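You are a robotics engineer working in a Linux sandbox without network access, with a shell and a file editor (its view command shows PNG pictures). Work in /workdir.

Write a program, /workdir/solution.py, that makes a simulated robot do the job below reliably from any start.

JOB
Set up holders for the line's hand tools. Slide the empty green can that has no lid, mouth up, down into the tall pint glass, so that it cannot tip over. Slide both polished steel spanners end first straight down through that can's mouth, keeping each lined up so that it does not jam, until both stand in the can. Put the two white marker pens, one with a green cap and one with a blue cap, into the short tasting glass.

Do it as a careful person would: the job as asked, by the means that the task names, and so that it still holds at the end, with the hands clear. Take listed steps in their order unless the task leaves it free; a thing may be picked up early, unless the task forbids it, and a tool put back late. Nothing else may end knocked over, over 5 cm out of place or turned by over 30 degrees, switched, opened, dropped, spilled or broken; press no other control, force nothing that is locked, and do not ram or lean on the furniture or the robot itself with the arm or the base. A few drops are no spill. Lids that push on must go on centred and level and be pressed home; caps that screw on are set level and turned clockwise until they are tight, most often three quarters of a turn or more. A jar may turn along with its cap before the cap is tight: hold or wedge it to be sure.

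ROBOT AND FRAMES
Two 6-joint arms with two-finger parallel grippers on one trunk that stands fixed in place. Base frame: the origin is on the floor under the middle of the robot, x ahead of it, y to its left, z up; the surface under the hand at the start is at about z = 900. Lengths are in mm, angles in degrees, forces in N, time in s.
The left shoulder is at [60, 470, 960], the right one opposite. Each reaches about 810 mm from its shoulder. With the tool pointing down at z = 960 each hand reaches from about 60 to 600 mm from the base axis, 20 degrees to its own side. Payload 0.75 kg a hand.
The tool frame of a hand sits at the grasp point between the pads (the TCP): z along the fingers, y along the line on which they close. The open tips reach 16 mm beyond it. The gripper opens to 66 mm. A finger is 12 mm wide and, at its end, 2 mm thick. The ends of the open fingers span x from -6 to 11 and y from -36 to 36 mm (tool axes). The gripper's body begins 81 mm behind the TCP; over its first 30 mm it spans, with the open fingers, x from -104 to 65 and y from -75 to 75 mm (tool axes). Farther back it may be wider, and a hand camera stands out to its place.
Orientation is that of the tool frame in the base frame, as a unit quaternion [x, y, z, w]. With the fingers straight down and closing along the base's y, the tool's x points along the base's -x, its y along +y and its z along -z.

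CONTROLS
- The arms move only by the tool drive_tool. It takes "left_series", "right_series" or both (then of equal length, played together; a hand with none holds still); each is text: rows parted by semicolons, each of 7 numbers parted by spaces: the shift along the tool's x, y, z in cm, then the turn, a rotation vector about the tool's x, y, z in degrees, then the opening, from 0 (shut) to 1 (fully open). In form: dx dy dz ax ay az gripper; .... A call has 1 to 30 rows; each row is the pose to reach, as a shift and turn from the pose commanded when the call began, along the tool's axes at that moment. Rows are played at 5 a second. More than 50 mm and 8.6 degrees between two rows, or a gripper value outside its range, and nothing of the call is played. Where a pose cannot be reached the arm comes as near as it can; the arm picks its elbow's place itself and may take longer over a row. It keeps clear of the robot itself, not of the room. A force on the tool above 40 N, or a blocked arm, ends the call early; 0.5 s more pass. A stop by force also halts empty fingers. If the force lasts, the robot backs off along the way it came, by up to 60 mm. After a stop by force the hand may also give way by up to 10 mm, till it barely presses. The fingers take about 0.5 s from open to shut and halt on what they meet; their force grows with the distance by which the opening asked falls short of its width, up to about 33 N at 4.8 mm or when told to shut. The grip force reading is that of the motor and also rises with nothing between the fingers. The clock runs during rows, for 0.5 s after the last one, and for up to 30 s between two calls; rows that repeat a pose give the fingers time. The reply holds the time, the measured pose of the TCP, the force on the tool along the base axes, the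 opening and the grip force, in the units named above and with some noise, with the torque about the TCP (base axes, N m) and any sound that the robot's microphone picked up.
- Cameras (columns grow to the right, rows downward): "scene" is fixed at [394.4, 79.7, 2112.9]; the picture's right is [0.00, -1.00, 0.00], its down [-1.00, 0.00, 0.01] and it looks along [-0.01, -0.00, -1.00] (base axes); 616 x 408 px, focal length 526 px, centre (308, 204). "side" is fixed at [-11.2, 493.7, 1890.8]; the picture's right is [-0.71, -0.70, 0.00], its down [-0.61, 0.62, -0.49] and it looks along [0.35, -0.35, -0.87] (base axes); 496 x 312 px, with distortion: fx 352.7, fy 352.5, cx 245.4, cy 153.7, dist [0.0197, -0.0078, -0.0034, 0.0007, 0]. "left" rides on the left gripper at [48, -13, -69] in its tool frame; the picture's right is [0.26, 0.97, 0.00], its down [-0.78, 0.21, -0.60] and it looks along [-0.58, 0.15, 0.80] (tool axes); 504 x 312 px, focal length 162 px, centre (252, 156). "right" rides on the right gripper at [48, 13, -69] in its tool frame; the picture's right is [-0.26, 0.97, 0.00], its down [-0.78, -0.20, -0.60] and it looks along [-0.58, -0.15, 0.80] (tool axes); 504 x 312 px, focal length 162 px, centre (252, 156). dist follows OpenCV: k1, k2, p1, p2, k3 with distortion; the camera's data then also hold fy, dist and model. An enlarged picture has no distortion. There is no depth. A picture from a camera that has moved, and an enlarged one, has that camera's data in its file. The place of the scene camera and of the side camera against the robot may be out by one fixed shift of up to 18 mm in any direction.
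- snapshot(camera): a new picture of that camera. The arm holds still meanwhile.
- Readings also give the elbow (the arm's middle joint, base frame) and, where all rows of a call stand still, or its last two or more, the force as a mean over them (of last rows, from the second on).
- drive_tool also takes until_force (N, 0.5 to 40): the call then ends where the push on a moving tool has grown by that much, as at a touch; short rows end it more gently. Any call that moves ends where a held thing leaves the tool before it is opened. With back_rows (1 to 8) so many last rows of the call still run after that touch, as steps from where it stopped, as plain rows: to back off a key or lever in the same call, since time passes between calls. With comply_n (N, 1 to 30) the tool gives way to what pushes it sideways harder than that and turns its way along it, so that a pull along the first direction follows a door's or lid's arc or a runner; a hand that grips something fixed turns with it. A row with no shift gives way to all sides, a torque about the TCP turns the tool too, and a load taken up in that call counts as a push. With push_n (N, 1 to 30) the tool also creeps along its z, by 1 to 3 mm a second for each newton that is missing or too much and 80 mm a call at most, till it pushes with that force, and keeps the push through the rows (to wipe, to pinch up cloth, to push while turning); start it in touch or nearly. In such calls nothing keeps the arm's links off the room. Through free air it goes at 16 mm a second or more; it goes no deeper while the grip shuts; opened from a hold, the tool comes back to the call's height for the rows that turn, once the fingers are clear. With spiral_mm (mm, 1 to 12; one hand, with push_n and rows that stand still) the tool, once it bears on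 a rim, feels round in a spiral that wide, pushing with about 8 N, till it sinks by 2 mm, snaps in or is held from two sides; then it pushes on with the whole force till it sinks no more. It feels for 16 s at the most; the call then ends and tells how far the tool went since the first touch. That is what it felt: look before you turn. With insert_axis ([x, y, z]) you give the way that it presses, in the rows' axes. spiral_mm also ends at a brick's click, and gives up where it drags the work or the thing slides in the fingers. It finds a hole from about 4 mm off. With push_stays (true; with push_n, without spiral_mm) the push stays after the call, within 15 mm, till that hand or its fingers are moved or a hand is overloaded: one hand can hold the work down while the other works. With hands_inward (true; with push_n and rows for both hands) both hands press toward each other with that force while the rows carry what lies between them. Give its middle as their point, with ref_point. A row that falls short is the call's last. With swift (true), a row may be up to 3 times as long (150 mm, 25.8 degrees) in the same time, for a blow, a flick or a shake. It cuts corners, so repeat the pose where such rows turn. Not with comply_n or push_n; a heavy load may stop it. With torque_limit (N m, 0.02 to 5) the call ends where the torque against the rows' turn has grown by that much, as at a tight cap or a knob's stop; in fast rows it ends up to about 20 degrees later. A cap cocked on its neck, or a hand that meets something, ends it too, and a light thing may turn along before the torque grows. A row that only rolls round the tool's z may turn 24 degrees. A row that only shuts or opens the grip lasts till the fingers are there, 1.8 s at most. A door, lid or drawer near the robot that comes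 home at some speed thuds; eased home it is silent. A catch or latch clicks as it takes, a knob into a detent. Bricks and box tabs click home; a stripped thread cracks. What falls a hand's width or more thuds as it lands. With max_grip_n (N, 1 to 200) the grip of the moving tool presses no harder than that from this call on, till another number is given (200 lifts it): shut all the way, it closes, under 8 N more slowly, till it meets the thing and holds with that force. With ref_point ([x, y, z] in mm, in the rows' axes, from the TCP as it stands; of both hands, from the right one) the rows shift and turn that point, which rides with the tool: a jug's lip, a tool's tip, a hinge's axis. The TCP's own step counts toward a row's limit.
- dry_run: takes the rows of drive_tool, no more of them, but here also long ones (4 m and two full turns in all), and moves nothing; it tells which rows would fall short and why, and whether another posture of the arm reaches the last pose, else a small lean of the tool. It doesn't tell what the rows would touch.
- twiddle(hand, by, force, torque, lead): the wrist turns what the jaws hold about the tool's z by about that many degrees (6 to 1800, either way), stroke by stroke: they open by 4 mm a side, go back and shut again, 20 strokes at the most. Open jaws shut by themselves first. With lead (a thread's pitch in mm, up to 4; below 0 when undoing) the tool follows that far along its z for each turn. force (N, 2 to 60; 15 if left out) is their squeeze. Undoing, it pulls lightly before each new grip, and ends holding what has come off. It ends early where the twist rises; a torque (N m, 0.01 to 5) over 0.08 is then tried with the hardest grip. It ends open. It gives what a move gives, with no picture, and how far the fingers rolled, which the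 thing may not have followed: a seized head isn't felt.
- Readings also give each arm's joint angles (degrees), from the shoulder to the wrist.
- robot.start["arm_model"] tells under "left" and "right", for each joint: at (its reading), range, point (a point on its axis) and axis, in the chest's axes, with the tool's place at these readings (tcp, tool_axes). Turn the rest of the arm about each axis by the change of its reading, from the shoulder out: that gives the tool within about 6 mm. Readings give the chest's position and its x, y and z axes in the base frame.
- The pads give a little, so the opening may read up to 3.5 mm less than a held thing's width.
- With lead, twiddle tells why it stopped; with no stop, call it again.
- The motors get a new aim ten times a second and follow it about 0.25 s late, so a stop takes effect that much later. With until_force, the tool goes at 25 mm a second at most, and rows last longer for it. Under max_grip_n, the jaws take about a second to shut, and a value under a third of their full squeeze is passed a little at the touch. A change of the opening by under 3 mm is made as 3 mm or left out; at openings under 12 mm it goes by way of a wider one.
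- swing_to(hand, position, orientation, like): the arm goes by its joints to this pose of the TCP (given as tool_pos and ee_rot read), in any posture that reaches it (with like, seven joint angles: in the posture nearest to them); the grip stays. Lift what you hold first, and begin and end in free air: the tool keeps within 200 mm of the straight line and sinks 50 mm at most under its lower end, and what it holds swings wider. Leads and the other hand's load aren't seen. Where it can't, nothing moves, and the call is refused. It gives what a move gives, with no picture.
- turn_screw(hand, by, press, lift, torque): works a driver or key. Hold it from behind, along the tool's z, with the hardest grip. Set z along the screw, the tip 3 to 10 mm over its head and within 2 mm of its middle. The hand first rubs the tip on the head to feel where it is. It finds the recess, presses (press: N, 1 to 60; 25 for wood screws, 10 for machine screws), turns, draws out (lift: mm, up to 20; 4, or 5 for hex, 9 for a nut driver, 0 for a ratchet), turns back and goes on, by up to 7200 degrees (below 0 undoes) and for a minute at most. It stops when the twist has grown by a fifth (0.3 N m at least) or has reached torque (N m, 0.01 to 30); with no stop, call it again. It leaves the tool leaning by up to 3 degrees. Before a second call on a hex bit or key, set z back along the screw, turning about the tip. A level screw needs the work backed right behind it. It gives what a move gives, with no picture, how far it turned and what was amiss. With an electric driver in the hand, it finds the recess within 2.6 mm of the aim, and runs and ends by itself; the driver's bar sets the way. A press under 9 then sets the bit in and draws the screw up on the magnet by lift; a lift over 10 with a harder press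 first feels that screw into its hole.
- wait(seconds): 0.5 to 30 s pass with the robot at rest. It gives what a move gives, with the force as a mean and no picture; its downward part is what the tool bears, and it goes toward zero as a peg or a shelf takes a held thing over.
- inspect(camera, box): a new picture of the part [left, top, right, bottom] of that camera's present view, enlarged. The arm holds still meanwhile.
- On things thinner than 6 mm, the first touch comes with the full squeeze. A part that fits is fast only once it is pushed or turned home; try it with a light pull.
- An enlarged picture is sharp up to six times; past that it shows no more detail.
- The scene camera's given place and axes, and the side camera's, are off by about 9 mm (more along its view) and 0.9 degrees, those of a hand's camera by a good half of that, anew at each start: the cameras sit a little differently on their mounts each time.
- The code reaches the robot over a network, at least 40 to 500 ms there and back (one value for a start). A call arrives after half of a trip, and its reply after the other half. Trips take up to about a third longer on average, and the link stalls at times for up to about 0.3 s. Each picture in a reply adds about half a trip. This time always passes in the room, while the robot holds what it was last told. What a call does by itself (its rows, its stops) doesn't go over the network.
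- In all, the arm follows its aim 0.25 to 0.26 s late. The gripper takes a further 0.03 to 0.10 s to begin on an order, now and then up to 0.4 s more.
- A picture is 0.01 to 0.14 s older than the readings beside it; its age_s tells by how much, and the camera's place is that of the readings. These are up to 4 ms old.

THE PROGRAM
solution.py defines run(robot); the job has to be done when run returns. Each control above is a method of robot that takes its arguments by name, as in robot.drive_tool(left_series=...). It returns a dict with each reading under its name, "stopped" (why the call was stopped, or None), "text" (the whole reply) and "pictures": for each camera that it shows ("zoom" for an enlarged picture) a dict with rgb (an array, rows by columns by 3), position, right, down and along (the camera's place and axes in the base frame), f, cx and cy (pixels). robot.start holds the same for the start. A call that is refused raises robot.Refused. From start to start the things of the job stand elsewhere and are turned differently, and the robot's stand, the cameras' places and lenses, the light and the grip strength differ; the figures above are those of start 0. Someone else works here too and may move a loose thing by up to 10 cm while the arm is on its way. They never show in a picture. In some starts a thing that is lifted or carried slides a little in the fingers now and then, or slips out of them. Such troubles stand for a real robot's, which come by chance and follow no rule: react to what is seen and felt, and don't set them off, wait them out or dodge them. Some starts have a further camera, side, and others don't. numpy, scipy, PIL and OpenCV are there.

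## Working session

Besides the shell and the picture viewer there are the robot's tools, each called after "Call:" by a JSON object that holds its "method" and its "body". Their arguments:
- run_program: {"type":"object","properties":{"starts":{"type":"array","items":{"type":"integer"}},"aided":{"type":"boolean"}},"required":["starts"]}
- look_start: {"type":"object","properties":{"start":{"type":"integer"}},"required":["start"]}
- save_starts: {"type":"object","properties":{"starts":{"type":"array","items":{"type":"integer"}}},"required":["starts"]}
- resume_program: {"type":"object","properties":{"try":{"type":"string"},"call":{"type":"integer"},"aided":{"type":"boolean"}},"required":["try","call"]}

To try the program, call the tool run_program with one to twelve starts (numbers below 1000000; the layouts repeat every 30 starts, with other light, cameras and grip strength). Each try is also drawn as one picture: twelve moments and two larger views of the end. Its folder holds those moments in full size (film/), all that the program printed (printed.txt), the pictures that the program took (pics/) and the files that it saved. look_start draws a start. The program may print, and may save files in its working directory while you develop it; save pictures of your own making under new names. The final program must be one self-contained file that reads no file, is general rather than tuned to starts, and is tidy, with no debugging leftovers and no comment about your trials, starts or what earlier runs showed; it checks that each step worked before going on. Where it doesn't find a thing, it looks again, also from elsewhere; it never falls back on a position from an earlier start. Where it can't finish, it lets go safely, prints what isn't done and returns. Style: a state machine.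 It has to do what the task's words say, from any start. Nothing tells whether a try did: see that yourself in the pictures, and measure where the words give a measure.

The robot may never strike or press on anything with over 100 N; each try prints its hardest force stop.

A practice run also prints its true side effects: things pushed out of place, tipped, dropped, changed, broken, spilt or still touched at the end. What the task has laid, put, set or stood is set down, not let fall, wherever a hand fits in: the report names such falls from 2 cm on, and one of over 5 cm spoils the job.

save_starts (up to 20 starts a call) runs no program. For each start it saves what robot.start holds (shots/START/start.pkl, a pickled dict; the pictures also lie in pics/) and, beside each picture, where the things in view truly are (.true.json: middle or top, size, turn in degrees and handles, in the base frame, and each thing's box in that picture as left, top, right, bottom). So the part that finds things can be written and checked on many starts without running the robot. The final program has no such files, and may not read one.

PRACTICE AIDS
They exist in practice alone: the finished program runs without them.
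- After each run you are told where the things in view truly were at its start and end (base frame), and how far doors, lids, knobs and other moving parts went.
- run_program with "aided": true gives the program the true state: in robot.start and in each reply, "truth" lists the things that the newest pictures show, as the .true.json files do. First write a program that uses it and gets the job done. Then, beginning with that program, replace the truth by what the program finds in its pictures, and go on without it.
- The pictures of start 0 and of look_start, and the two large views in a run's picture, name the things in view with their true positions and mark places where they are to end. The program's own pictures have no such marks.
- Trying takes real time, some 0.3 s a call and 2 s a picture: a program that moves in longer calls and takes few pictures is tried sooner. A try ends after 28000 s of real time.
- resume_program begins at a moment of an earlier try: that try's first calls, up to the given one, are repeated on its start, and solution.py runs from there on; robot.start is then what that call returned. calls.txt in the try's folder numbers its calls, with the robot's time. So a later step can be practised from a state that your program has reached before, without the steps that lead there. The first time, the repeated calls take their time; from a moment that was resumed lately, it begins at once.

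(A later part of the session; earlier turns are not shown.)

```bash
cd /workdir && cat src/60_planner.py src/40_things.py
```

```text
# ---------------------------------------------------------------- planning

@dataclass(frozen=True)
class Handling:
    """How a kind of thing is gripped and which way it takes into its holder."""
    grips: dict         # by the end that is to be on top
    force: float
    mass: float
    stance: tuple       # of the first in its holder: how far its foot is set aside, and its lean to that side
    lanes: tuple        # how far from the holder's axis the second may go down


@dataclass(frozen=True)
class Grip:
    spot: tuple         # on the thing
    widths: tuple       # between these the opening shows a good grip
    before: float       # the opening before the grip
    after: float        # the opening that lets the thing go


HANDLING = {
    CAN: Handling({1: Grip((42, 0, 0), (54, 63), 66, 66)}, 4.5, 0.02, (0, 0), ()),
    SPANNER: Handling({-1: Grip((-74.5, 0, 0), (16, 22), 40, 33), 1: Grip((71.5, 1.6, 0), (25, 32), 50, 44)},
                      200, 0.08, (6, 4), (6, 11)),
    PEN: Handling({top: Grip((46 * top, 0, 0), (13, 21), 38, 32) for top in (-1, 1)}, 20, 0.02, (7, 11), (13, 19)),
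}
HOVER, ABOVE, ENTRY = 65.0, 32.0, 8.0


@dataclass
class Pick:
    cost: float
    way: list               # poses: hover, near, grasp
    lift: np.ndarray        # pose
    width: float
    hold: Hold
    arm: Arm = None
    hover: np.ndarray = None    # posture

    def moved(self, frame):
        return replace(self, way=[frame @ at for at in self.way], lift=frame @ self.lift)


@dataclass
class Put:
    yaw: float
    above: np.ndarray       # posture
    way: list               # poses: above, entry, half way, end
    path: list              # postures along it
    cost: float


def rod_picks(thing, inward):
    """Ways to take a lying spanner or pen from above, near one of its ends."""
    rolls = (0, -8, 8, -16, 16) if thing.kind is PEN else (0,)
    for top, flip, tilt, roll, skew in itertools.product((-1, 1), (0, 180), range(-32, 41, 8), rolls, (0, -8, 8)):
        grip = HANDLING[thing.kind].grips[top]
        spot = place(thing.frame, grip.spot)
        yaw = bearing(-top * thing.axis) + skew
        axes = turn(heading(yaw), roll) @ tool_axes(yaw, tilt, 180 + flip)
        width = grip.before - 7 * (abs(roll) > 10)
        tips = np.array([(x, y * (width / 2 + 2.5), TIP_Z) for x in TIP_EDGES for y in (-1, 1)]) - TIP
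        depth = (spot[2] - TABLE - (1.0 if thing.kind is PEN else -2.0) + (tips @ axes[2]).min()) / -axes[2, 2]
        grasp = pose(spot - axes @ (TIP - depth * UP), axes)
        hold = Hold(thing.moved(pose(spot, turn(UP, skew)) @ pose(-spot)), grasp, top)
        cost = flip / 120 + (tilt / 24) ** 2 + (roll / 10) ** 2 + abs(skew) / 5
        for back in (0, 30):
            hover = shifted(grasp, HOVER * UP + back * inward)
            yield Pick(cost + back / 60, [hover, shifted(grasp, 20 * UP), grasp], hover, width, hold)


def can_picks(can, inward):
    """Ways to take the can by its body. Only deep in the fingers is the gap wide enough, so they come over its neck."""
    if can.upright:
        fronts, beyond = [(abs(off) / 30, heading(bearing(-inward) + off)) for off in range(-45, 46, 15)], 31
    else:
        fronts, beyond = [(0.0, -UP)], 27
    for (dislike, front), side, pitch in itertools.product(fronts, (1, 0), (74, 82, 90, 98)):
        front = axes_along(can.axis, front)[:, 2]
        axes = np.column_stack([front, np.cross(can.axis, front), can.axis]) @ tool_axes(0, pitch, 0 if side else 180)
        edge = axes @ [-EDGE_SLOPES[side], 0, 1]
        corner = can.end() - 35 * can.axis + beyond * edge / (edge @ front)
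        grasp = pose(corner - axes @ [TIP_EDGES[side], 0, TIP_Z], axes)
        near = shifted(grasp, 48 * can.axis)
        yield Pick(dislike + (1 - side) * 2 + ((pitch - 86) / 10) ** 2, [shifted(near, -85 * front), near, grasp],
                   shifted(grasp, HOVER * UP), 66.0, Hold(can, grasp, 1))


class Planner:
    """Chooses grips, ways into holders, places to watch from and routes."""

    def __init__(self, arms, bench):
        self.arms, self.bench = arms, bench
        self.blocked_lanes = []                     # where the thing in hand has met something on its way down
        self.failed_grips = collections.Counter()   # by kind and end

    def clearance(self, points, ignore=()):
        near = [thing.distance(points).min() for thing in self.bench.things if thing not in ignore]
        return min(near + [points[:, 2].min() - TABLE])

    def rate(self, pick, arm, thing):
        """Fills in how an arm does a pick and what that adds to its cost; tells whether it can."""
        hover, near, grasp = pick.way
        q = arm.posture(grasp)
        back = q is not None and arm.through(q, [near, hover], 40)
        up = back and arm.through(q, [pick.lift], 40)
        if not up:
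            return False
        fingers = np.vstack([place(at, finger_points(pick.width)) for at in (near, grasp)])
        room = min([other.distance(fingers).min() for other in self.bench.things if other is not thing] + [99])
        points = np.vstack([arm_points(arm, p, HAND_BODY) for p in [q] + back + up])
        space = self.clearance(np.vstack([points, place(hover, finger_points(66))]))
        pick.arm, pick.hover = arm, back[-1]
        pick.cost += (1.5 * max(arm.strain(q), arm.strain(back[0])) + 0.3 * arm.strain(pick.hover)
                      + max(0, (12 - room) / 4) ** 2 + max(0, (25 - space) / 10) ** 2 + self.bench.risk(points)
                      + self.failed_grips[thing.kind, pick.hold.top] ** 2)
        return room > 3 and space > 7

    def picks(self, thing):
        """The picks that one arm or the other can do, the cheapest first."""
        waiting = []
        for arm in self.arms:
            inward = heading(bearing(arm.shoulder - thing.centre))
            waiting += [(pick, arm) for pick in (can_picks if thing.kind is CAN else rod_picks)(thing, inward)]
        rated = []
        for pick, arm in sorted(waiting, key=lambda entry: entry[0].cost):
            while rated and rated[0].cost <= pick.cost:
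                yield rated.pop(0)
            if self.rate(pick, arm, thing):
                bisect.insort(rated, pick, key=lambda pick: pick.cost)
        yield from rated

    def lane(self, hold, holder, inside, yaw):
        """The offset from a holder's axis at which a held thing best passes the rim and what stands in it."""
        handling, floor = HANDLING[hold.thing.kind], holder.kind.length - holder.kind.floor
        tool = hold.tool_pose(holder.end(), holder.axis, yaw)
        skin = hold.thing.moved(tool).skin()
        foot = skin[(skin - holder.end()) @ holder.axis < 5]
        fingers = place(tool, finger_points(handling.grips[hold.top].after)) - floor * holder.axis
        swept = np.vstack([fingers] + [foot - depth * holder.axis for depth in np.linspace(-30, floor, 14)])
        leeway = 0.06 * np.maximum(holder.end()[2] - swept[:, 2], 0)    # deep down a touch does no harm
        lanes = np.array([reach * heading(way) for reach in handling.lanes for way in range(0, 360, 20)])
        room = np.min([(thing.distance(swept + lanes[:, None]) + leeway).min(1) for thing in inside], axis=0)
        rim = holder.kind.bore - 2 - np.linalg.norm(foot + lanes[:, None] - holder.end(), axis=2).max(1)
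        tried = sum(8 * (np.linalg.norm(lanes - lane, axis=1) < 9) for lane in self.blocked_lanes)
        return lanes[np.argmax(np.minimum(room, rim) + 0.2 * room - tried)]

    def way_in(self, arm, hold, holder, inside, yaw, tilt):
        """Poses that take a held thing from above a holder down to its floor, and the height left to fall."""
        kind, handling = hold.thing.kind, HANDLING[hold.thing.kind]
        inward = heading(bearing(arm.shoulder - holder.centre))
        side = heading(yaw + (90 * arm.side if kind is PEN else 0))
        lane = self.lane(hold, holder, inside, yaw) if inside else 0 * side
        aside, lean = (0, 0) if inside else handling.stance

        def station(depth, aside=0.0, lean=0.0, tilt=0.0):
            up = unit(holder.axis + side * math.tan(math.radians(lean)) + inward * math.tan(math.radians(tilt)))
            return hold.tool_pose(holder.end() - depth * holder.axis + lane + aside * side, up, yaw)

        floor = holder.kind.length - holder.kind.floor
        dip = kind.radius * math.sin(math.radians(tilt))
        over = max([ABOVE] + [thing.top[2] - holder.end()[2] + 22 for thing in inside])
        way = [station(-over - dip, tilt=1.3 * tilt), station(-ENTRY - dip, tilt=tilt), station(0.45 * floor, aside / 2)]
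        grip = handling.grips[hold.top]
        fingers = np.vstack([finger_points(np.mean(grip.widths)), finger_points(grip.after)])
        for drop in range(0, 44, 2):
            end = station(floor - drop, aside, lean)
            points = place(end, fingers)
            if min(thing.distance(points).min() for thing in [holder, *inside]) > 3:
                return way + [end], drop
        return None, None

    def put_for(self, arm, hold, holder, inside, near=None):
        """The best way for a held thing into a holder, or None; near is a posture to go on from."""
        radial = bearing(holder.centre - arm.shoulder)
        options = sorted((abs(off) / 25 + (tilt / 4) ** 2, radial + off, tilt)
                         for off in (0, -12, 12, -24, 24, -40, 40, -60, 60) for tilt in (0, 4, 8, 12, 17))
        best = None
        for cost, yaw, tilt in options:
            if best and cost >= best.cost:
                break
            way, drop = self.way_in(arm, hold, holder, inside, yaw, tilt)
            q = arm.posture(way[0]) if way else None
            path = q is not None and arm.through(q, way[1:], 35)
            if not path:
                continue
            points = np.vstack([arm_points(arm, p, HAND_BODY) for p in path])
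            space = self.clearance(points)
            total = (cost + drop / 8 + max(0, (drop - 12) / 2) ** 2 + max(map(arm.strain, path))
                     + 0.3 * arm.strain(q) + max(0, (25 - space) / 10) ** 2 + self.bench.risk(points))
            if near is not None:
                total += np.abs(q - near).max() / 15
            if space > 7 and (best is None or total < best.cost):
                best = Put(yaw, q, way, [q] + path, total)
        return best

    def transfer(self, thing, holder, inside):
        """The best pick from which the thing can go straight into the holder, and its cost."""
        best, lowest, puts = None, math.inf, {}
        for pick in self.picks(thing):
            if pick.cost >= lowest:
                break
            key = (pick.arm.name, pick.hold.top, *np.round(pick.hold.up[[0, 2]], 1))
            if key not in puts:
                puts[key] = self.put_for(pick.arm, pick.hold, holder, inside)
            if puts[key] and pick.cost + puts[key].cost < lowest:
                best, lowest = pick, pick.cost + puts[key].cost
        return best, lowest

    def lookout(self, arm, target, crossing, avoid, spare=()):
        """A posture from which a hand's camera sees a point from the side, well across the heading crossing."""
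        radial = bearing(target - arm.shoulder)
        eye = (arm.camera @ nudge(arm.errors[12:]))[:3, 3]
        options = []
        for off, dip, distance, roll in itertools.product(range(-45, 46, 15), (12, 22, 32), range(240, 521, 40), (-90, 90)):
            yaw = radial + off
            cost = distance / 50 + ((abs(wrap(yaw - crossing)) - 75) / 20) ** 2 + ((dip - 24) / 12) ** 2
            options.append((cost + sum(3 * (abs(wrap(yaw - used)) < 12) for used in spare), yaw, dip, distance, roll))
        best, lowest = None, math.inf
        for cost, yaw, dip, distance, roll in sorted(options):
            if cost >= lowest:
                break
            sight = tool_axes(yaw, 90 - dip, roll)
            axes = sight @ turn(EY, 12)
            q = arm.posture(pose(target - distance * sight[:, 2] - axes @ eye, axes))
            if q is None:
                continue
            points = arm_points(arm, q, riders())
            line = target - np.outer(np.arange(90, distance, 20), sight[:, 2])
            gap = np.linalg.norm(points[:, None] - avoid, axis=2).min() if len(avoid) else 999
            total = cost + 0.3 * arm.strain(q) + self.bench.risk(points) + 5 * (self.clearance(line) < 25)
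            if self.clearance(points) > 45 and gap > 90 and total < lowest:
                best, lowest = q, total
        return best

    def route(self, arm, goal, hold=None, avoid=()):
        """Postures by which an arm gets to a goal, lifted as far as it takes to keep well clear."""
        riding = riders(hold)

        def leg(a, b):
            count = max(2, math.ceil(np.abs((b - a) / [3, 3, 3, 8, 6, 10]).max()))
            danger = 0.0
            for share in np.arange(1, count + 1) / count:
                points = arm_points(arm, a + (b - a) * share, riding)
                space = self.clearance(points)
                if len(avoid):
                    space = min(space, np.linalg.norm(points[:, None] - avoid, axis=2).min() - 30)
                danger += max(0, (55 - space) / 25) ** 2 + 1000 * (space < 5) + self.bench.risk(points)
            return danger

        lifts = [np.array([0, -back, bend, 0, 0, 0]) for back, bend in ((0, 0), (8, 0), (16, 0), (28, 0), (20, 12), (36, 18))]
        starts = [(leg(arm.q, arm.q + lift) if lift.any() else 0, arm.q + lift) for lift in lifts]
        ends = [(leg(goal + lift, goal) if lift.any() else 0, goal + lift) for lift in lifts]
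        routes = [(up + leg(a, b) + down + (arm.q - a + goal - b)[1] / 16, [a, b, goal])
                  for (up, a), (down, b) in itertools.product(starts, ends) if min(a[1], b[1]) > arm.limits[1, 0] + 5]
        danger, stops = min(routes, key=lambda route: route[0])
        if danger >= 1000:
            raise Trouble(f"no clear route for the {arm.name} arm")
        return [b for a, b in zip([arm.q] + stops, stops) if np.abs(b - a).max() > 0.01]


# -------------------------------------------------------- things and hands

@dataclass(frozen=True, eq=False)
class Kind:
    name: str
    length: float
    radius: float
    bore: float = 0.0       # radius of a holder's mouth
    floor: float = 0.0      # how high over a holder's foot its contents come to rest


CAN = Kind("can", 154.0, 33.0, bore=26.5, floor=4.0)
PINT = Kind("pint glass", 150.0, 43.5, bore=39.0, floor=47.0)
TASTING = Kind("tasting glass", 92.0, 39.0, bore=36.0, floor=12.0)
SPANNER = Kind("spanner", 174.0, 15.0)
PEN = Kind("pen", 135.0, 9.0)
HOLDER_FOR = {CAN: PINT, SPANNER: CAN, PEN: TASTING}    # in the order of the job
COUNT = {PINT: 1, TASTING: 1, CAN: 1, SPANNER: 2, PEN: 2}
LYING_HEIGHT = {CAN: 33.0, SPANNER: 4.5, PEN: 9.0}
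RING_HEAD, OPEN_HEAD = (-76.5, 0.0), (73.3, 1.6)    # middles of a spanner's heads


def axes_along(axis, across):
    """Axes with x along one direction and z as near as can be to another."""
    y = unit(np.cross(across, axis))
    return np.column_stack([axis, y, np.cross(axis, y)])


class Thing:
    """A thing at a pose. Its x axis points to its mouth, its cap or its open jaw."""

    def __init__(self, kind, frame, colour=None):
        self.kind, self.frame, self.colour = kind, frame, colour

    @classmethod
    def standing(cls, kind, xy, foot=TABLE):
        return cls(kind, pose([xy[0], xy[1], foot + kind.length / 2], axes_along(UP, EX)))

    @classmethod
    def lying(cls, kind, xy, yaw):
        return cls(kind, pose([xy[0], xy[1], TABLE + LYING_HEIGHT[kind]], turn(UP, yaw)))

    @property
    def centre(self):
        return self.frame[:3, 3]

    @property
    def axis(self):
        return self.frame[:3, 0]

    @property
    def upright(self):
        return abs(self.axis[2]) > 0.7

    def end(self, sign=1):
        return self.centre + sign * self.kind.length / 2 * self.axis

    def moved(self, frame):
        """The same thing, carried along by a change of frame."""
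        return Thing(self.kind, frame @ self.frame, self.colour)

    @property
    def foot(self):
        return self.end(-math.copysign(1, self.axis[2]))

    @property
    def top(self):
        return self.end(math.copysign(1, self.axis[2]))

    def holds(self, thing):
        """Whether a thing's foot is well down in this holder."""
        height, *aside = place(inverse(self.frame), thing.foot)
        return height < self.kind.length / 2 - 35 and math.hypot(*aside) < self.kind.bore + 3 and thing.upright

    def half_width(self, along):
        if self.kind is SPANNER:
            return np.interp(along, [-70, -62, 50, 66], [10.6, 7, 8, 15.5])
        return np.full_like(along, self.kind.radius)

    def distance(self, points):
        """How far points lie outside the bar, rod or tube that holds the thing."""
        x, y, z = np.moveaxis((points - self.centre) @ self.frame[:3, :3], -1, 0)
        if self.kind is SPANNER:
            gaps = [np.abs(y) - self.half_width(x), np.abs(z) - LYING_HEIGHT[SPANNER]]
        else:
            gaps = [np.maximum(np.hypot(y, z) - self.kind.radius, (self.kind.bore or -99) - np.hypot(y, z))]
        gaps = np.array(gaps + [np.abs(x) - self.kind.length / 2])
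        return np.linalg.norm(np.maximum(gaps, 0), axis=0) + np.minimum(gaps.max(0), 0)

    def skin(self):
        along, angle = np.meshgrid(np.linspace(-0.5, 0.5, 9) * self.kind.length, np.arange(8) * math.pi / 4)
        thickness = LYING_HEIGHT.get(self.kind, self.kind.radius)
        points = np.dstack([along, self.half_width(along) * np.cos(angle), thickness * np.sin(angle)])
        return place(self.frame, points.reshape(-1, 3))

    def around(self, margin):
        return np.vstack([self.skin() + margin * corner for corner in CUBE])


TIP_Z, TIP_EDGES, EDGE_SLOPES = 15.5, (-2.5, 7.5), (-0.445, 0.21)
TIP = np.array([np.mean(TIP_EDGES), 0.0, TIP_Z])
HAND_BODY = np.array([(x, y, z) for xs, ys, zs in [
    ((-32, 32), (-75, -38, 0, 38, 75), (-75, -111)),        # rail
    ((32, 65), (-25, 25), (-66, -105)),                     # camera
    ((-70, -104), (-25, 25), (-81,)),                       # camera bracket
    ((-124, -70), (-25, 25), (-125,)),
    ((-35, 35), (-35, 35), (-150, -200))] for x in xs for y in ys for z in zs], float)


def finger_points(opening):
    """Points on the edges of both fingers, in the tool's frame."""
    back = np.array([0, 4, 8, 13, 18, 23, 28, 34, 40, 47, 55, 65, 75.0])
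    return np.concatenate([np.column_stack([edge + slope * back, side * (opening / 2 + thick + flare * back), TIP_Z - back])
                           for edge, slope in zip(TIP_EDGES, EDGE_SLOPES) for side in (-1, 1)
                           for thick, flare in ((0, 0.08), (2.5, 0.3))])


def arm_points(arm, q, tool_points):
    """Points of the forearm and of a set that rides with the tool, at a posture."""
    elbow, wrist, tool = arm.links(q + arm.errors[:6])
    forearm = wrist + np.outer([0.2, 0.45, 0.7], elbow - wrist) - 35 * UP
    return place(arm.mount(arm.errors), np.vstack([place(tool, tool_points), forearm]))


def arm_screens(arm):
    """Point clouds whose hulls cover the arm as it stands; the first two are the fingers."""
    elbow, wrist, _ = arm.links(arm.q + arm.errors[:6])
    fingers = np.vstack([finger_points(arm.opening + 2) + [2, 1, 1] * corner for corner in CUBE])
    hand = [fingers[fingers[:, 1] * side > 0] for side in (-1, 1)] + [HAND_BODY[:20], HAND_BODY[20:28], HAND_BODY[28:]]
    links = [np.vstack([a + 35 * CUBE, b + 35 * CUBE]) for a, b in ((wrist, elbow), (elbow, arm.shoulder))]
    return [place(arm.pose, part) for part in hand] + [place(arm.mount(arm.errors), link) for link in links]


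def riders(hold=None):
    """Points that ride with the tool: the hand, the open fingers and what they hold."""
    return np.vstack([HAND_BODY, finger_points(66)[::4]] + ([hold.thing.skin()] if hold else []))


class Hold:
    """How a thing sits in the fingers; top is the sign of the end that is to be uppermost."""

    def __init__(self, thing, tool, top):
        self.thing, self.top = thing.moved(inverse(tool)), top
        self.foot, self.up = self.thing.end(-top), top * self.thing.axis

    def tool_pose(self, foot, up, yaw):
        """The pose that stands the thing on a point, along a direction, with the fingers heading yaw."""
        axes = axes_along(up, heading(yaw)) @ axes_along(self.up, UP).T
        return pose(foot - axes @ self.foot, axes)
```

```bash
cd /workdir && cat src/50_vision.py src/55_bench.py
```

```text
# ------------------------------------------------------------------ vision

# Round things as (place along the axis, radius): what makes their silhouette, and the rings drawn on them.
PROFILES = {CAN: [(-77, 26), (-69, 33), (59, 33), (77, 29.3)], PEN: [(-67.5, 8.5), (23, 9), (66, 8.7), (67.5, 7.5)]}
RINGS = {CAN: [(77, 29.3), (77, 26.7), (-69, 33)], PEN: [(-58, 8.6), (21, 8.8)],
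         PINT: [(75, 42.0), (75, 39.5)], TASTING: [(46, 39.8), (46, 37.4)]}


def circle(x, radius, count=36):
    angles = np.linspace(0, 2 * math.pi, count + 1)
    return np.column_stack([np.full(count + 1, x), radius * np.cos(angles), radius * np.sin(angles)])


def pieces(line, length=5.0):
    """A line through points, cut into short pieces (pairs of points)."""
    cuts = [np.linspace(a, b, math.ceil(np.linalg.norm(b - a) / length) + 1) for a, b in zip(line, line[1:])]
    return np.concatenate([np.stack([cut[:-1], cut[1:]], 1) for cut in cuts])


def spanner_pieces():
    """The spanner's edges, with the steel to their left; z is half its thickness there."""
    def round_about(centre, radius, half_thickness, count):
        return circle(half_thickness, radius, count)[:, [1, 2, 0]] + [*centre, 0]

    handle = np.array([(-68.5, -7.5, 2), (-63, -6.5, 2), (-55, -6, 2), (0, -6, 2), (20, -6.4, 2), (43, -7.2, 2), (60, -9.2, 2)])
    jaw = np.array([(82.5, 12, 3), (69, 7.2, 3), (67.6, 0, 3), (73, -5.5, 3), (86.5, -2.4, 3)])[::-1]
    lines = [handle, handle[::-1] * [1, -1, 1], jaw, round_about(OPEN_HEAD, 14.7, 3, 24)[3:24],
             round_about(RING_HEAD, 10.6, 4.5, 16), round_about(RING_HEAD, 7.0, 4.5, 10)[::-1]]
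    return np.concatenate([pieces(line) for line in lines])


SPANNER_PIECES = spanner_pieces()


def outline(thing, eye):
    """Pieces of the edges that a thing shows to an eye, in the thing's own frame."""
    kind, eye = thing.kind, place(inverse(thing.frame), eye)
    if kind is SPANNER:
        along, sight = SPANNER_PIECES[:, 1] - SPANNER_PIECES[:, 0], eye - SPANNER_PIECES[:, 0]
        averted = np.sign(np.cross(along, sight)[:, 2]) * np.sign(eye[2])
        joined = np.linalg.norm(SPANNER_PIECES[1:, 0] - SPANNER_PIECES[:-1, 1], axis=1) < 0.1
        corners = SPANNER_PIECES[1:, 0][joined & (averted[1:] != averted[:-1])]
        return np.concatenate([SPANNER_PIECES * np.where([False, False, True], averted[:, None, None], 1),
                               np.stack([corners, corners * [1, 1, -1]], 1)])
    found = []
    if kind in PROFILES:
        points = np.vstack([circle(*ring) for ring in PROFILES[kind]])
        local = (points - eye) @ axes_along(unit(-eye), [0.6, 0.48, 0.64])
        hull = cv2.convexHull(np.float32(local[:, 1:] / np.maximum(local[:, :1], 1) * 1000), returnPoints=False).ravel()
        found.append(pieces(points[np.append(hull, hull[0])], 6.0))
    for x, radius in RINGS[kind]:
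        ring = pieces(circle(x, radius, 12 if kind is PEN else 36), 10.0)
        seen_whole = kind not in PROFILES or (kind is CAN and eye[0] > x)
        found.append(ring if seen_whole else ring[ring.mean(1)[:, 1:] @ eye[1:] > radius ** 2])
    return np.concatenate(found)


def edge_field(rgb):
    """For each pixel a vector at twice the angle of the edge there, about 1 long where that edge stands out."""
    image = cv2.GaussianBlur(rgb.astype(np.float32), (0, 0), 1.0)
    gx, gy = (cv2.Sobel(image, -1, *order, scale=0.125) for order in ((1, 0), (0, 1)))
    xx, yy, xy = (cv2.transform(product, np.ones((1, 3), np.float32)) for product in (gx * gx, gy * gy, gx * gy))
    usual = 1.2 * cv2.GaussianBlur(np.sqrt(xx + yy), (0, 0), 6.0) + 1.5
    return np.dstack([yy - xx, -2 * xy]) / (xx + yy + usual ** 2)[..., None]


def edge_vectors(along):
    """What edge_field gives for a clear edge that runs along each of these directions."""
    u, v = unit(along + 1e-9).T
    return np.column_stack([u * u - v * v, 2 * u * v])


class Look:
    """A view made ready for fitting.

    It leaves out what the arms and some things hide, the edges of things behind, and all under a level."""

    def __init__(self, view, hiding=(), behind=(), level=0.0):
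        self.view, self.level = view, level
        self.clear = 1 - cv2.morphologyEx(np.uint8(view.rgb.max(2) == 0), cv2.MORPH_OPEN, np.ones((21, 21)))
        for points in view.screens + [thing.skin() for thing in hiding]:
            corners = np.clip(view.project(points[view.depth(points) > 10]), -9999, 9999).astype(np.int32)
            if len(corners) > 2:
                cv2.fillConvexPoly(self.clear, cv2.convexHull(corners), 0)
        for thing in behind:
            edges = place(thing.frame, outline(thing, view.eye))
            edges = view.project(edges[view.depth(edges).min(1) > 20]).astype(np.int32)
            cv2.polylines(self.clear, list(edges), False, 0, math.ceil(2 * view.f / np.linalg.norm(thing.end() - view.eye)))
        self.clear = cv2.erode(self.clear, np.ones((5, 5), np.uint8), borderValue=0).astype(np.float32)
        self.fields = {0: np.dstack([edge_field(view.rgb) * self.clear[..., None], self.clear])}

    def sees(self, points):
        return (self.view.sample(self.clear, points[None])[0] > 0.5) & (self.view.depth(points) > 20)

    def colours(self, points):
        return self.view.sample(self.view.rgb, points[None])[0][self.sees(points)].astype(float) + 1

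    def outline(self, thing):
        edges = outline(thing, self.view.eye)
        shown = place(thing.frame, edges[:, 0])[:, 2] > self.level
        return edges[shown] if shown.any() else edges

    def field(self, stage):
        """The edge field and what is in sight, blurred the more the higher the stage."""
        if stage not in self.fields:
            self.fields[stage] = cv2.GaussianBlur(self.field(stage - 1), (0, 0), 1.6 ** (stage - 1))
        return self.fields[stage]

    def scale(self, thing):
        """The mm to a pixel at a thing."""
        return max(self.view.depth(thing.centre), 60) / self.view.f

    def commands(self, thing):
        """Whether most of a thing is in sight, from above and in enough detail to tell it from others."""
        return (self.sees(thing.around(6)).mean() > 0.66 and self.scale(thing) < 1.1
                and unit(self.view.eye - thing.centre)[2] > 0.55)

    def scores(self, edges, frames, blur=0.1):
        """For each of some poses: how many pixels of an outline meet edges, and how many are in sight."""
        stage = int(np.clip(math.log(blur, 1.6) + 1, 0, 7))
        ends = np.vstack([edges.transpose(2, 1, 0).reshape(3, -1), np.ones(2 * len(edges))])
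        x, y, z = (np.float32(inverse(self.view.frame)[:3] @ frames) @ np.float32(ends)).transpose(1, 0, 2)
        zoom = np.float32(self.view.f) / np.where(z > 20, z, np.float32(1e-3))
        (u0, u1), (v0, v1) = (np.split(part * zoom + np.float32(centre - 0.5), 2, 1) for part, centre in zip((x, y), self.view.centre))
        field = cv2.remap(self.field(stage), np.clip((u0 + u1) / 2, -9, 9999), np.clip((v0 + v1) / 2, -9, 9999), cv2.INTER_LINEAR)
        u, v = u1 - u0, v1 - v0
        length = np.hypot(u, v) + 1e-3
        met = ((u * u - v * v) * field[..., 0] + 2 * u * v * field[..., 1]) / length
        return met.sum(1) * 1.25 ** stage, (length * field[..., 2]).sum(1)

    def evidence(self, thing, frames, blur=0.1):
        """For each of some poses of a thing: by how many pixels more of its outline meet edges than by chance."""
        met, in_sight = self.scores(self.outline(thing), frames, blur)
        return met - 0.12 * in_sight

    def match(self, thing, edges=None):
        """The share of a thing's outline in sight that meets edges, and the mm in sight."""
        edges = self.outline(thing) if edges is None else edges
        met, in_sight = np.ravel(self.scores(edges, thing.frame[None])) * self.scale(thing)
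        return met / max(in_sight, 40), in_sight


def agreement(looks, thing):
    """The share of a thing's outline that meets edges, over several looks."""
    shares, lengths = np.array([look.match(thing) for look in looks]).T
    return shares @ lengths / max(lengths.sum(), 80)


def facing(thing, eye, alongs):
    """Points at some places along a round thing, on the side that it turns to an eye."""
    across = axes_along(thing.axis, eye - thing.centre)
    ring = thing.kind.radius * across[:, 1:] @ np.array([[-0.7, -0.35, 0, 0.35, 0.7], [0.7, 0.94, 1, 0.94, 0.7]])
    return (thing.centre + np.outer(alongs, thing.axis)[:, None] + ring.T).reshape(-1, 3)


def cap_colour(look, pen):
    """The colour of a pen's cap and plug against its white barrel: "green", "blue" or None."""
    cap, barrel = (look.colours(facing(pen, look.view.eye, alongs))
                   for alongs in ([-63, *range(28, 64, 4)], range(-52, 17, 4)))
    if min(len(cap), len(barrel)) < 3:
        return None
    red, green, blue = np.median(cap, 0) / np.median(barrel, 0)
    if red < 0.7 and max(green, blue) > 1.3 * red:
        return "green" if green > blue else "blue"
    return None


def likeness(look, thing):
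    """How well a look shows a thing at its pose: the match of its outline, marked down for what does not suit."""
    share, eye = look.match(thing)[0], look.view.eye
    if thing.kind is PEN and not cap_colour(look, thing):
        return 0.0
    if thing.kind is SPANNER:
        edges = outline(thing, eye)
        jaw, in_sight = look.match(thing, edges[edges[:, 0, 0] > 60])
        return min(share, 1.3 * jaw) if in_sight > 60 else share
    if thing.kind is CAN:
        parts = [look.colours(points) for points in (facing(thing, eye, range(-60, 75, 6)), place(thing.frame, circle(66, 31.5)))]
        green = max((np.mean(part[:, 1] > 1.03 * part[:, ::2].mean(1) + 1) for part in parts if len(part) > 10), default=1.0)
        return share * min(1.0, green / 0.12)
    return share


def fit(thing, looks, spread, pivot=None, rounds=9):
    """The pose near a thing's own that best explains the looks.

    spread tells how far it may shift along, and turn about, the axes of the pivot (its own, if left out)."""
    pivot = thing.frame if pivot is None else pivot
    spread, chance = np.asarray(spread, float), np.random.default_rng(0)

    def frames(x):
        moves = np.tile(np.eye(4), (len(x), 1, 1))
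        moves[:, :3, 3] = x[:, :3] * spread[:3]
        moves[:, :3, :3] = Rotation.from_rotvec(x[:, 3:] * spread[3:], degrees=True).as_matrix()
        return pivot @ moves @ (inverse(pivot) @ thing.frame)

    reach = max(spread[:3].max(), spread[3:].max() * thing.kind.length / 100)
    x = np.vstack([np.zeros(6), chance.normal(size=(1500, 6)) * chance.uniform(0.3, 1.2, (1500, 1))])
    best = thing
    for step in np.geomspace(0.3, 0.2 / reach, rounds):
        x = np.clip(x, -2.5, 2.5) * (spread > 0)
        poses, score = frames(x), -1.5 * (x ** 2).sum(1)
        for look in looks:
            scale = look.scale(thing)
            score += look.evidence(best, poses, max(0.6 * step * reach, 0.6) / scale) * scale
        order = np.argsort(-score)[:40]
        best, x = Thing(thing.kind, poses[order[0]]), x[order]
        a, b, c = chance.integers(0, 40, (3, 500))
        steps = 0.5 * (x[b] - x[c]) * (chance.random((500, 1)) < 0.5) + step * chance.normal(size=(500, 6)) * chance.random((500, 1))
        x = np.vstack([x, x[np.minimum(a, b)] + steps])
    return best


def spots(look, thing, count):
    """Copies of a thing at the origin, moved to where its outline, seen from above, best meets a look's edges."""
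    level, yaws = (thing.end()[2], [0]) if thing.upright else (thing.centre[2], range(0, 180, 4))
    grid = level_grid(WORK_LOW, WORK_HIGH, 0.75, level)
    field = edge_field(look.view.sample(look.view.rgb, grid)) * look.view.sample(look.clear, grid)[..., None]
    field = cv2.GaussianBlur(cv2.resize(field, None, fx=1 / 3, fy=1 / 3, interpolation=cv2.INTER_AREA), (0, 0), 0.5)
    edges = place(thing.frame, outline(thing, thing.centre + 2000 * UP + 0.1 * EX))
    edges = edges[np.abs(edges[:, 0, 2] - level) < 12] - thing.centre
    edges = np.concatenate([pieces(edge, 1.0) for edge in edges])
    scores = []
    for yaw in yaws:
        flat = (edges @ turn(UP, yaw).T)[..., 1::-1]
        kernel = np.zeros((81, 81, 2), np.float32)
        for sign in (-1, 1):
            cells = np.round(sign * flat.mean(1) / 2.25).astype(int) + 40
            np.add.at(kernel, (cells[:, 1], cells[:, 0]), edge_vectors(flat[:, 1] - flat[:, 0]))
        scores.append(sum(cv2.filter2D(field[..., i], -1, kernel[..., i], borderType=cv2.BORDER_CONSTANT) for i in (0, 1)))
    best, turned = np.max(scores, 0), np.argmax(scores, 0)
    peaks = np.argwhere((best == cv2.dilate(best, np.ones((9, 9), np.uint8))) & (best > 0.1 * len(edges)))
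    peaks = peaks[np.argsort(-best[tuple(peaks.T)])[:count]]
    return [thing.moved(pose([*(WORK_LOW + 0.75 + 2.25 * peak), 0], turn(UP, yaws[turned[tuple(peak)]]))) for peak in peaks]


# ------------------------------------------------------ what is on the bench

SURE = {PINT: 0.38, TASTING: 0.38, CAN: 0.28, SPANNER: 0.3, PEN: 0.33}     # likeness that counts as found


def refit(thing, looks, shift, angle=0.0, rounds=9):
    """Fits a thing that stands or lies on the bench."""
    level = pose(thing.centre, turn(UP, 0 if thing.upright else bearing(thing.axis)))
    shifts = np.broadcast_to(shift, 2)
    return fit(thing, looks, [*shifts, 0, 0, 0, 0 if thing.upright else angle], level, rounds)


def candidates(look, model, count):
    """Things like a model that a look may show, each with its likeness."""
    turns = [np.eye(3)] if model.upright else [np.eye(3), turn(UP, 180)]
    turns += [turn(EX, 180), turn(EY, 180)] if model.kind is SPANNER else []
    found = []
    for spot in filter(look.commands, spots(look, model, count)):
        fitted = [refit(Thing(spot.kind, spot.frame @ pose(axes=way)), [look], 3 if model.upright else (10, 3), 2, 6)
                  for way in turns]
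        found.append(max(((likeness(look, thing), thing) for thing in fitted), key=lambda entry: entry[0]))
    return sorted(found, key=lambda entry: -entry[0])


def overlap(a, b):
    """Whether two things would have to be in the same place."""
    lines = [thing.centre[:2] + np.outer(np.linspace(-0.4, 0.4, 17) * thing.kind.length, thing.axis[:2]) for thing in (a, b)]
    gaps = np.linalg.norm(lines[0][:, None] - lines[1], axis=2).min(1)
    reach = 0.55 * (a.kind.radius + b.kind.radius)
    return gaps.min() < reach if a.upright or b.upright else np.mean(gaps < reach) > 0.4


def sight(thing, views, hiding=(), level=0.0):
    """A thing as some views show it above a level, close to where it was; None if it is not there."""
    looks = [Look(view, hiding, level=level) for view in views]
    seen = fit(thing, looks, [1.5 * (len(views) > 1), 5, 5, 0, 0, 0]) if thing.upright else refit(thing, looks, 6, 3)
    return seen if max(likeness(look, seen) for look in looks) > 0.8 * SURE[thing.kind] else None


def sight_held(thing, grip, views, behind=()):
    """A held thing as some views show it, though it may have slid or turned; None if they do not show it.

    grip is the frame of the grip on it: x along the thing, y across the fingers."""
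    looks = [Look(view, behind=behind) for view in views]
    close, far = [3, 2, 2.5, 1.5, 5, 1.5], [12, 2, 4, 3, 18, 6]

    def evidence(guess):
        return sum(look.evidence(guess, guess.frame[None])[0] * look.scale(thing) for look in looks)

    seated, slid = fit(thing, looks, close, grip), fit(thing, looks, far, grip, 14)
    slid = fit(slid, looks, close, slid.frame @ inverse(thing.frame) @ grip)
    seen = slid if evidence(slid) > 1.07 * evidence(seated) + 4 else seated
    return seen if agreement(looks, seen) > 0.27 else None


def find_can(view):
    """The open can, and the pint glass too if the can stands in it; an empty list if there is none."""
    look = Look(view)
    on_bench, raised = (candidates(look, Thing.standing(CAN, (0, 0), TABLE + lift), 3) for lift in (0, PINT.floor))
    for score, can in raised[:1]:
        pint = sight(Thing.standing(PINT, can.centre), [view], [can])
        if score > 0.8 * SURE[CAN] and pint and pint.holds(can):
            return [can, pint]
    if not on_bench or on_bench[0][0] < SURE[CAN]:
        on_bench = candidates(look, Thing.lying(CAN, (0, 0), 0), 12)
    return [can for score, can in on_bench[:1] if score > SURE[CAN]]


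def leaning_in(holder, kind, foot, toward, top=1, across=EX):
    """A rod that stands on a holder's floor, that far from its middle, and points to a place."""
    foot = holder.end(-1) + holder.kind.floor * holder.axis + foot
    up = unit(toward - foot)
    return Thing(kind, pose(foot + up * kind.length / 2, axes_along(top * up, across)))


def pens_in(glass, views):
    """The pens that stand in a glass, one of each colour at most."""
    looks, best = [Look(view) for view in views], {}
    for top, way, (foot, rim) in itertools.product((-1, 1), range(0, 360, 45), ((10, 18), (-12, 27))):
        guess = leaning_in(glass, PEN, foot * heading(way), glass.end() + rim * heading(way), top)
        pen = fit(guess, looks, [2.5, 8, 8, 0, 7, 7], rounds=7)
        met = sum(np.prod(look.match(pen)) for look in looks)
        colour = next(filter(None, (cap_colour(look, pen) for look in looks)), None)
        if colour and glass.holds(pen) and agreement(looks, pen) > 0.3 and met > best.get(colour, [0])[0]:
            best[colour] = met, Thing(PEN, pen.frame, colour)
    return [pen for _, pen in best.values()]


def glints_in(can, view):
    """Points where steel stands out over the can's dark mouth and even rim, as seen from above."""
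    mouth = can.end()
    grid = level_grid(mouth - 32.2, mouth + 32.2, 0.5, mouth[2])
    grey = cv2.GaussianBlur(view.sample(view.rgb, grid).mean(2), (0, 0), 1)
    x, y, _ = np.moveaxis(grid - mouth, -1, 0)
    radius = np.hypot(x, y)
    dx, dy = np.gradient(grey / np.percentile(grey[(radius > 26) & (radius < 29)], 75))
    contrast = np.where(radius < 22, np.hypot(dx, dy), np.abs(x * dy - y * dx) / radius)
    return view.on_level(view.project(grid[(contrast > 0.08) & (radius < 30)]), mouth[2] + 14)


def spanner_in(can, glints):
    """A spanner that stands in the can, with its head at some glints."""
    middle = np.median(glints, 0)
    head = glints[np.argsort(np.linalg.norm(glints - middle, axis=1))[:int(0.85 * len(glints))]]
    thin = np.linalg.eigh(np.cov(head[:, :2].T))[1][:, 0]
    return leaning_in(can, SPANNER, 0, head.mean(0), across=np.append(thin, 0))


class Bench:
    """What is known of the things."""

    def __init__(self):
        self.free = []                              # holders, and rods that lie
        self.stowed = {SPANNER: [], PEN: []}        # placed from the mouths of their holders
        self.clutter = None

    def of(self, kind):
        return [thing for thing in self.free if thing.kind is kind]

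    def holder_for(self, kind):
        return next(iter(self.of(HOLDER_FOR[kind])), None)

    def inside(self, kind):
        """The things of a kind that stand in their holder. A rod that turns up on the bench is not among them."""
        holder = self.holder_for(kind)
        if holder is None:
            return []
        if kind is CAN:
            return [can for can in self.of(CAN) if holder.holds(can)]
        return [thing.moved(pose(holder.end())) for thing in self.stowed[kind][:COUNT[kind] - len(self.of(kind))]]

    def contents(self, holder):
        return [thing for kind, vessel in HOLDER_FOR.items() if vessel is holder.kind for thing in self.inside(kind)]

    def waiting(self, kind):
        return [thing for thing in self.of(kind) if thing not in self.inside(kind)]

    @property
    def things(self):
        return self.free + self.inside(SPANNER) + self.inside(PEN)

    def replace(self, old, new=None):
        self.free = [thing for thing in self.free if thing is not old] + [new] * (new is not None)

    def stow(self, kind, rods):
        self.stowed[kind] = [rod.moved(pose(-self.holder_for(kind).end())) for rod in rods]

    def take(self, thing):
        if thing.kind in self.stowed:
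            self.stow(thing.kind, self.inside(thing.kind))
        self.replace(thing)

    def put_in(self, thing):
        if thing.kind is CAN:
            self.free.append(thing)
        else:
            self.stow(thing.kind, self.inside(thing.kind) + [thing])

    def missing(self):
        """The kinds of which not all things are accounted for."""
        return [kind for kind, count in COUNT.items() if len(self.of(kind)) + len(self.stowed.get(kind, ())) < count]

    def confirm(self, thing, views, hiding=()):
        """A thing as some views show it, noted in its place; None, with nothing changed, if they do not show it.

        The foot of a can in the pint glass wedges in the middle of the glass."""
        glass = self.holder_for(CAN) if thing in self.inside(CAN) else None
        seen = sight(thing, views, [*hiding, *self.contents(thing)], glass.top[2] if glass else 0.0)
        if seen and glass:
            axis = unit(seen.top - glass.foot - PINT.floor * UP)
            seen = Thing(CAN, pose(seen.top - axis * CAN.length / 2, axes_along(axis, EX)))
        self.replace(thing, seen or thing)
        return seen

    def recheck(self, view):
        """Forgets the things that are no longer where they were, as far as a view can tell."""
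        look = Look(view)
        for thing in sorted(self.free, key=lambda thing: thing.kind is CAN):
            if look.sees(thing.skin()).mean() > 0.7 and not self.confirm(thing, [view]):
                self.replace(thing)

    def search(self, view, kinds):
        """Adds what a view shows of some kinds."""
        if CAN in kinds:
            for thing in find_can(view):
                self.replace(next(iter(self.of(thing.kind)), None), thing)
        look = Look(view, self.of(CAN) + self.inside(PEN))
        for kind in (PINT, TASTING, PEN, SPANNER):
            if kind in kinds and len(self.of(kind)) < COUNT[kind]:
                model = Thing.standing(kind, (0, 0)) if kind.bore else Thing.lying(kind, (0, 0), 0)
                for score, thing in candidates(look, model, 4 if kind.bore else 24):
                    clash = any(overlap(thing, other) and not thing.holds(other) for other in self.free)
                    if score > SURE[kind] and len(self.of(kind)) < COUNT[kind] and not clash:
                        self.free.append(thing)

    def note_clutter(self, view):
        """Marks what is strongly coloured and none of the job's: the crate, the controls and the like."""
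        hsv = cv2.cvtColor(cv2.GaussianBlur(view.rgb, (0, 0), 2), cv2.COLOR_RGB2HSV)
        others = Look(view, self.things).clear > 0
        marks = cv2.morphologyEx(np.uint8((hsv[..., 1] > 125) & (hsv[..., 2] > 60) & others), cv2.MORPH_OPEN, np.ones((7, 7)))
        gaps = cv2.distanceTransform(1 - marks, cv2.DIST_L2, 3) * (view.eye[2] - TABLE) / view.f
        self.clutter = View(np.float32(np.clip(1.3 - gaps / 35, 0, 1)), view.frame, view.f, view.centre)

    def risk(self, points):
        """Grows with the low points that may be in clutter: they, and the bench under them, show among it."""
        low = points[points[:, 2] < TABLE + 190]
        if self.clutter is None or not len(low):
            return 0.0
        under = low * [1, 1, 0] + TABLE * UP
        return 8 * float(self.clutter.sample(self.clutter.rgb, np.array([low, under])).min(0).max())
```

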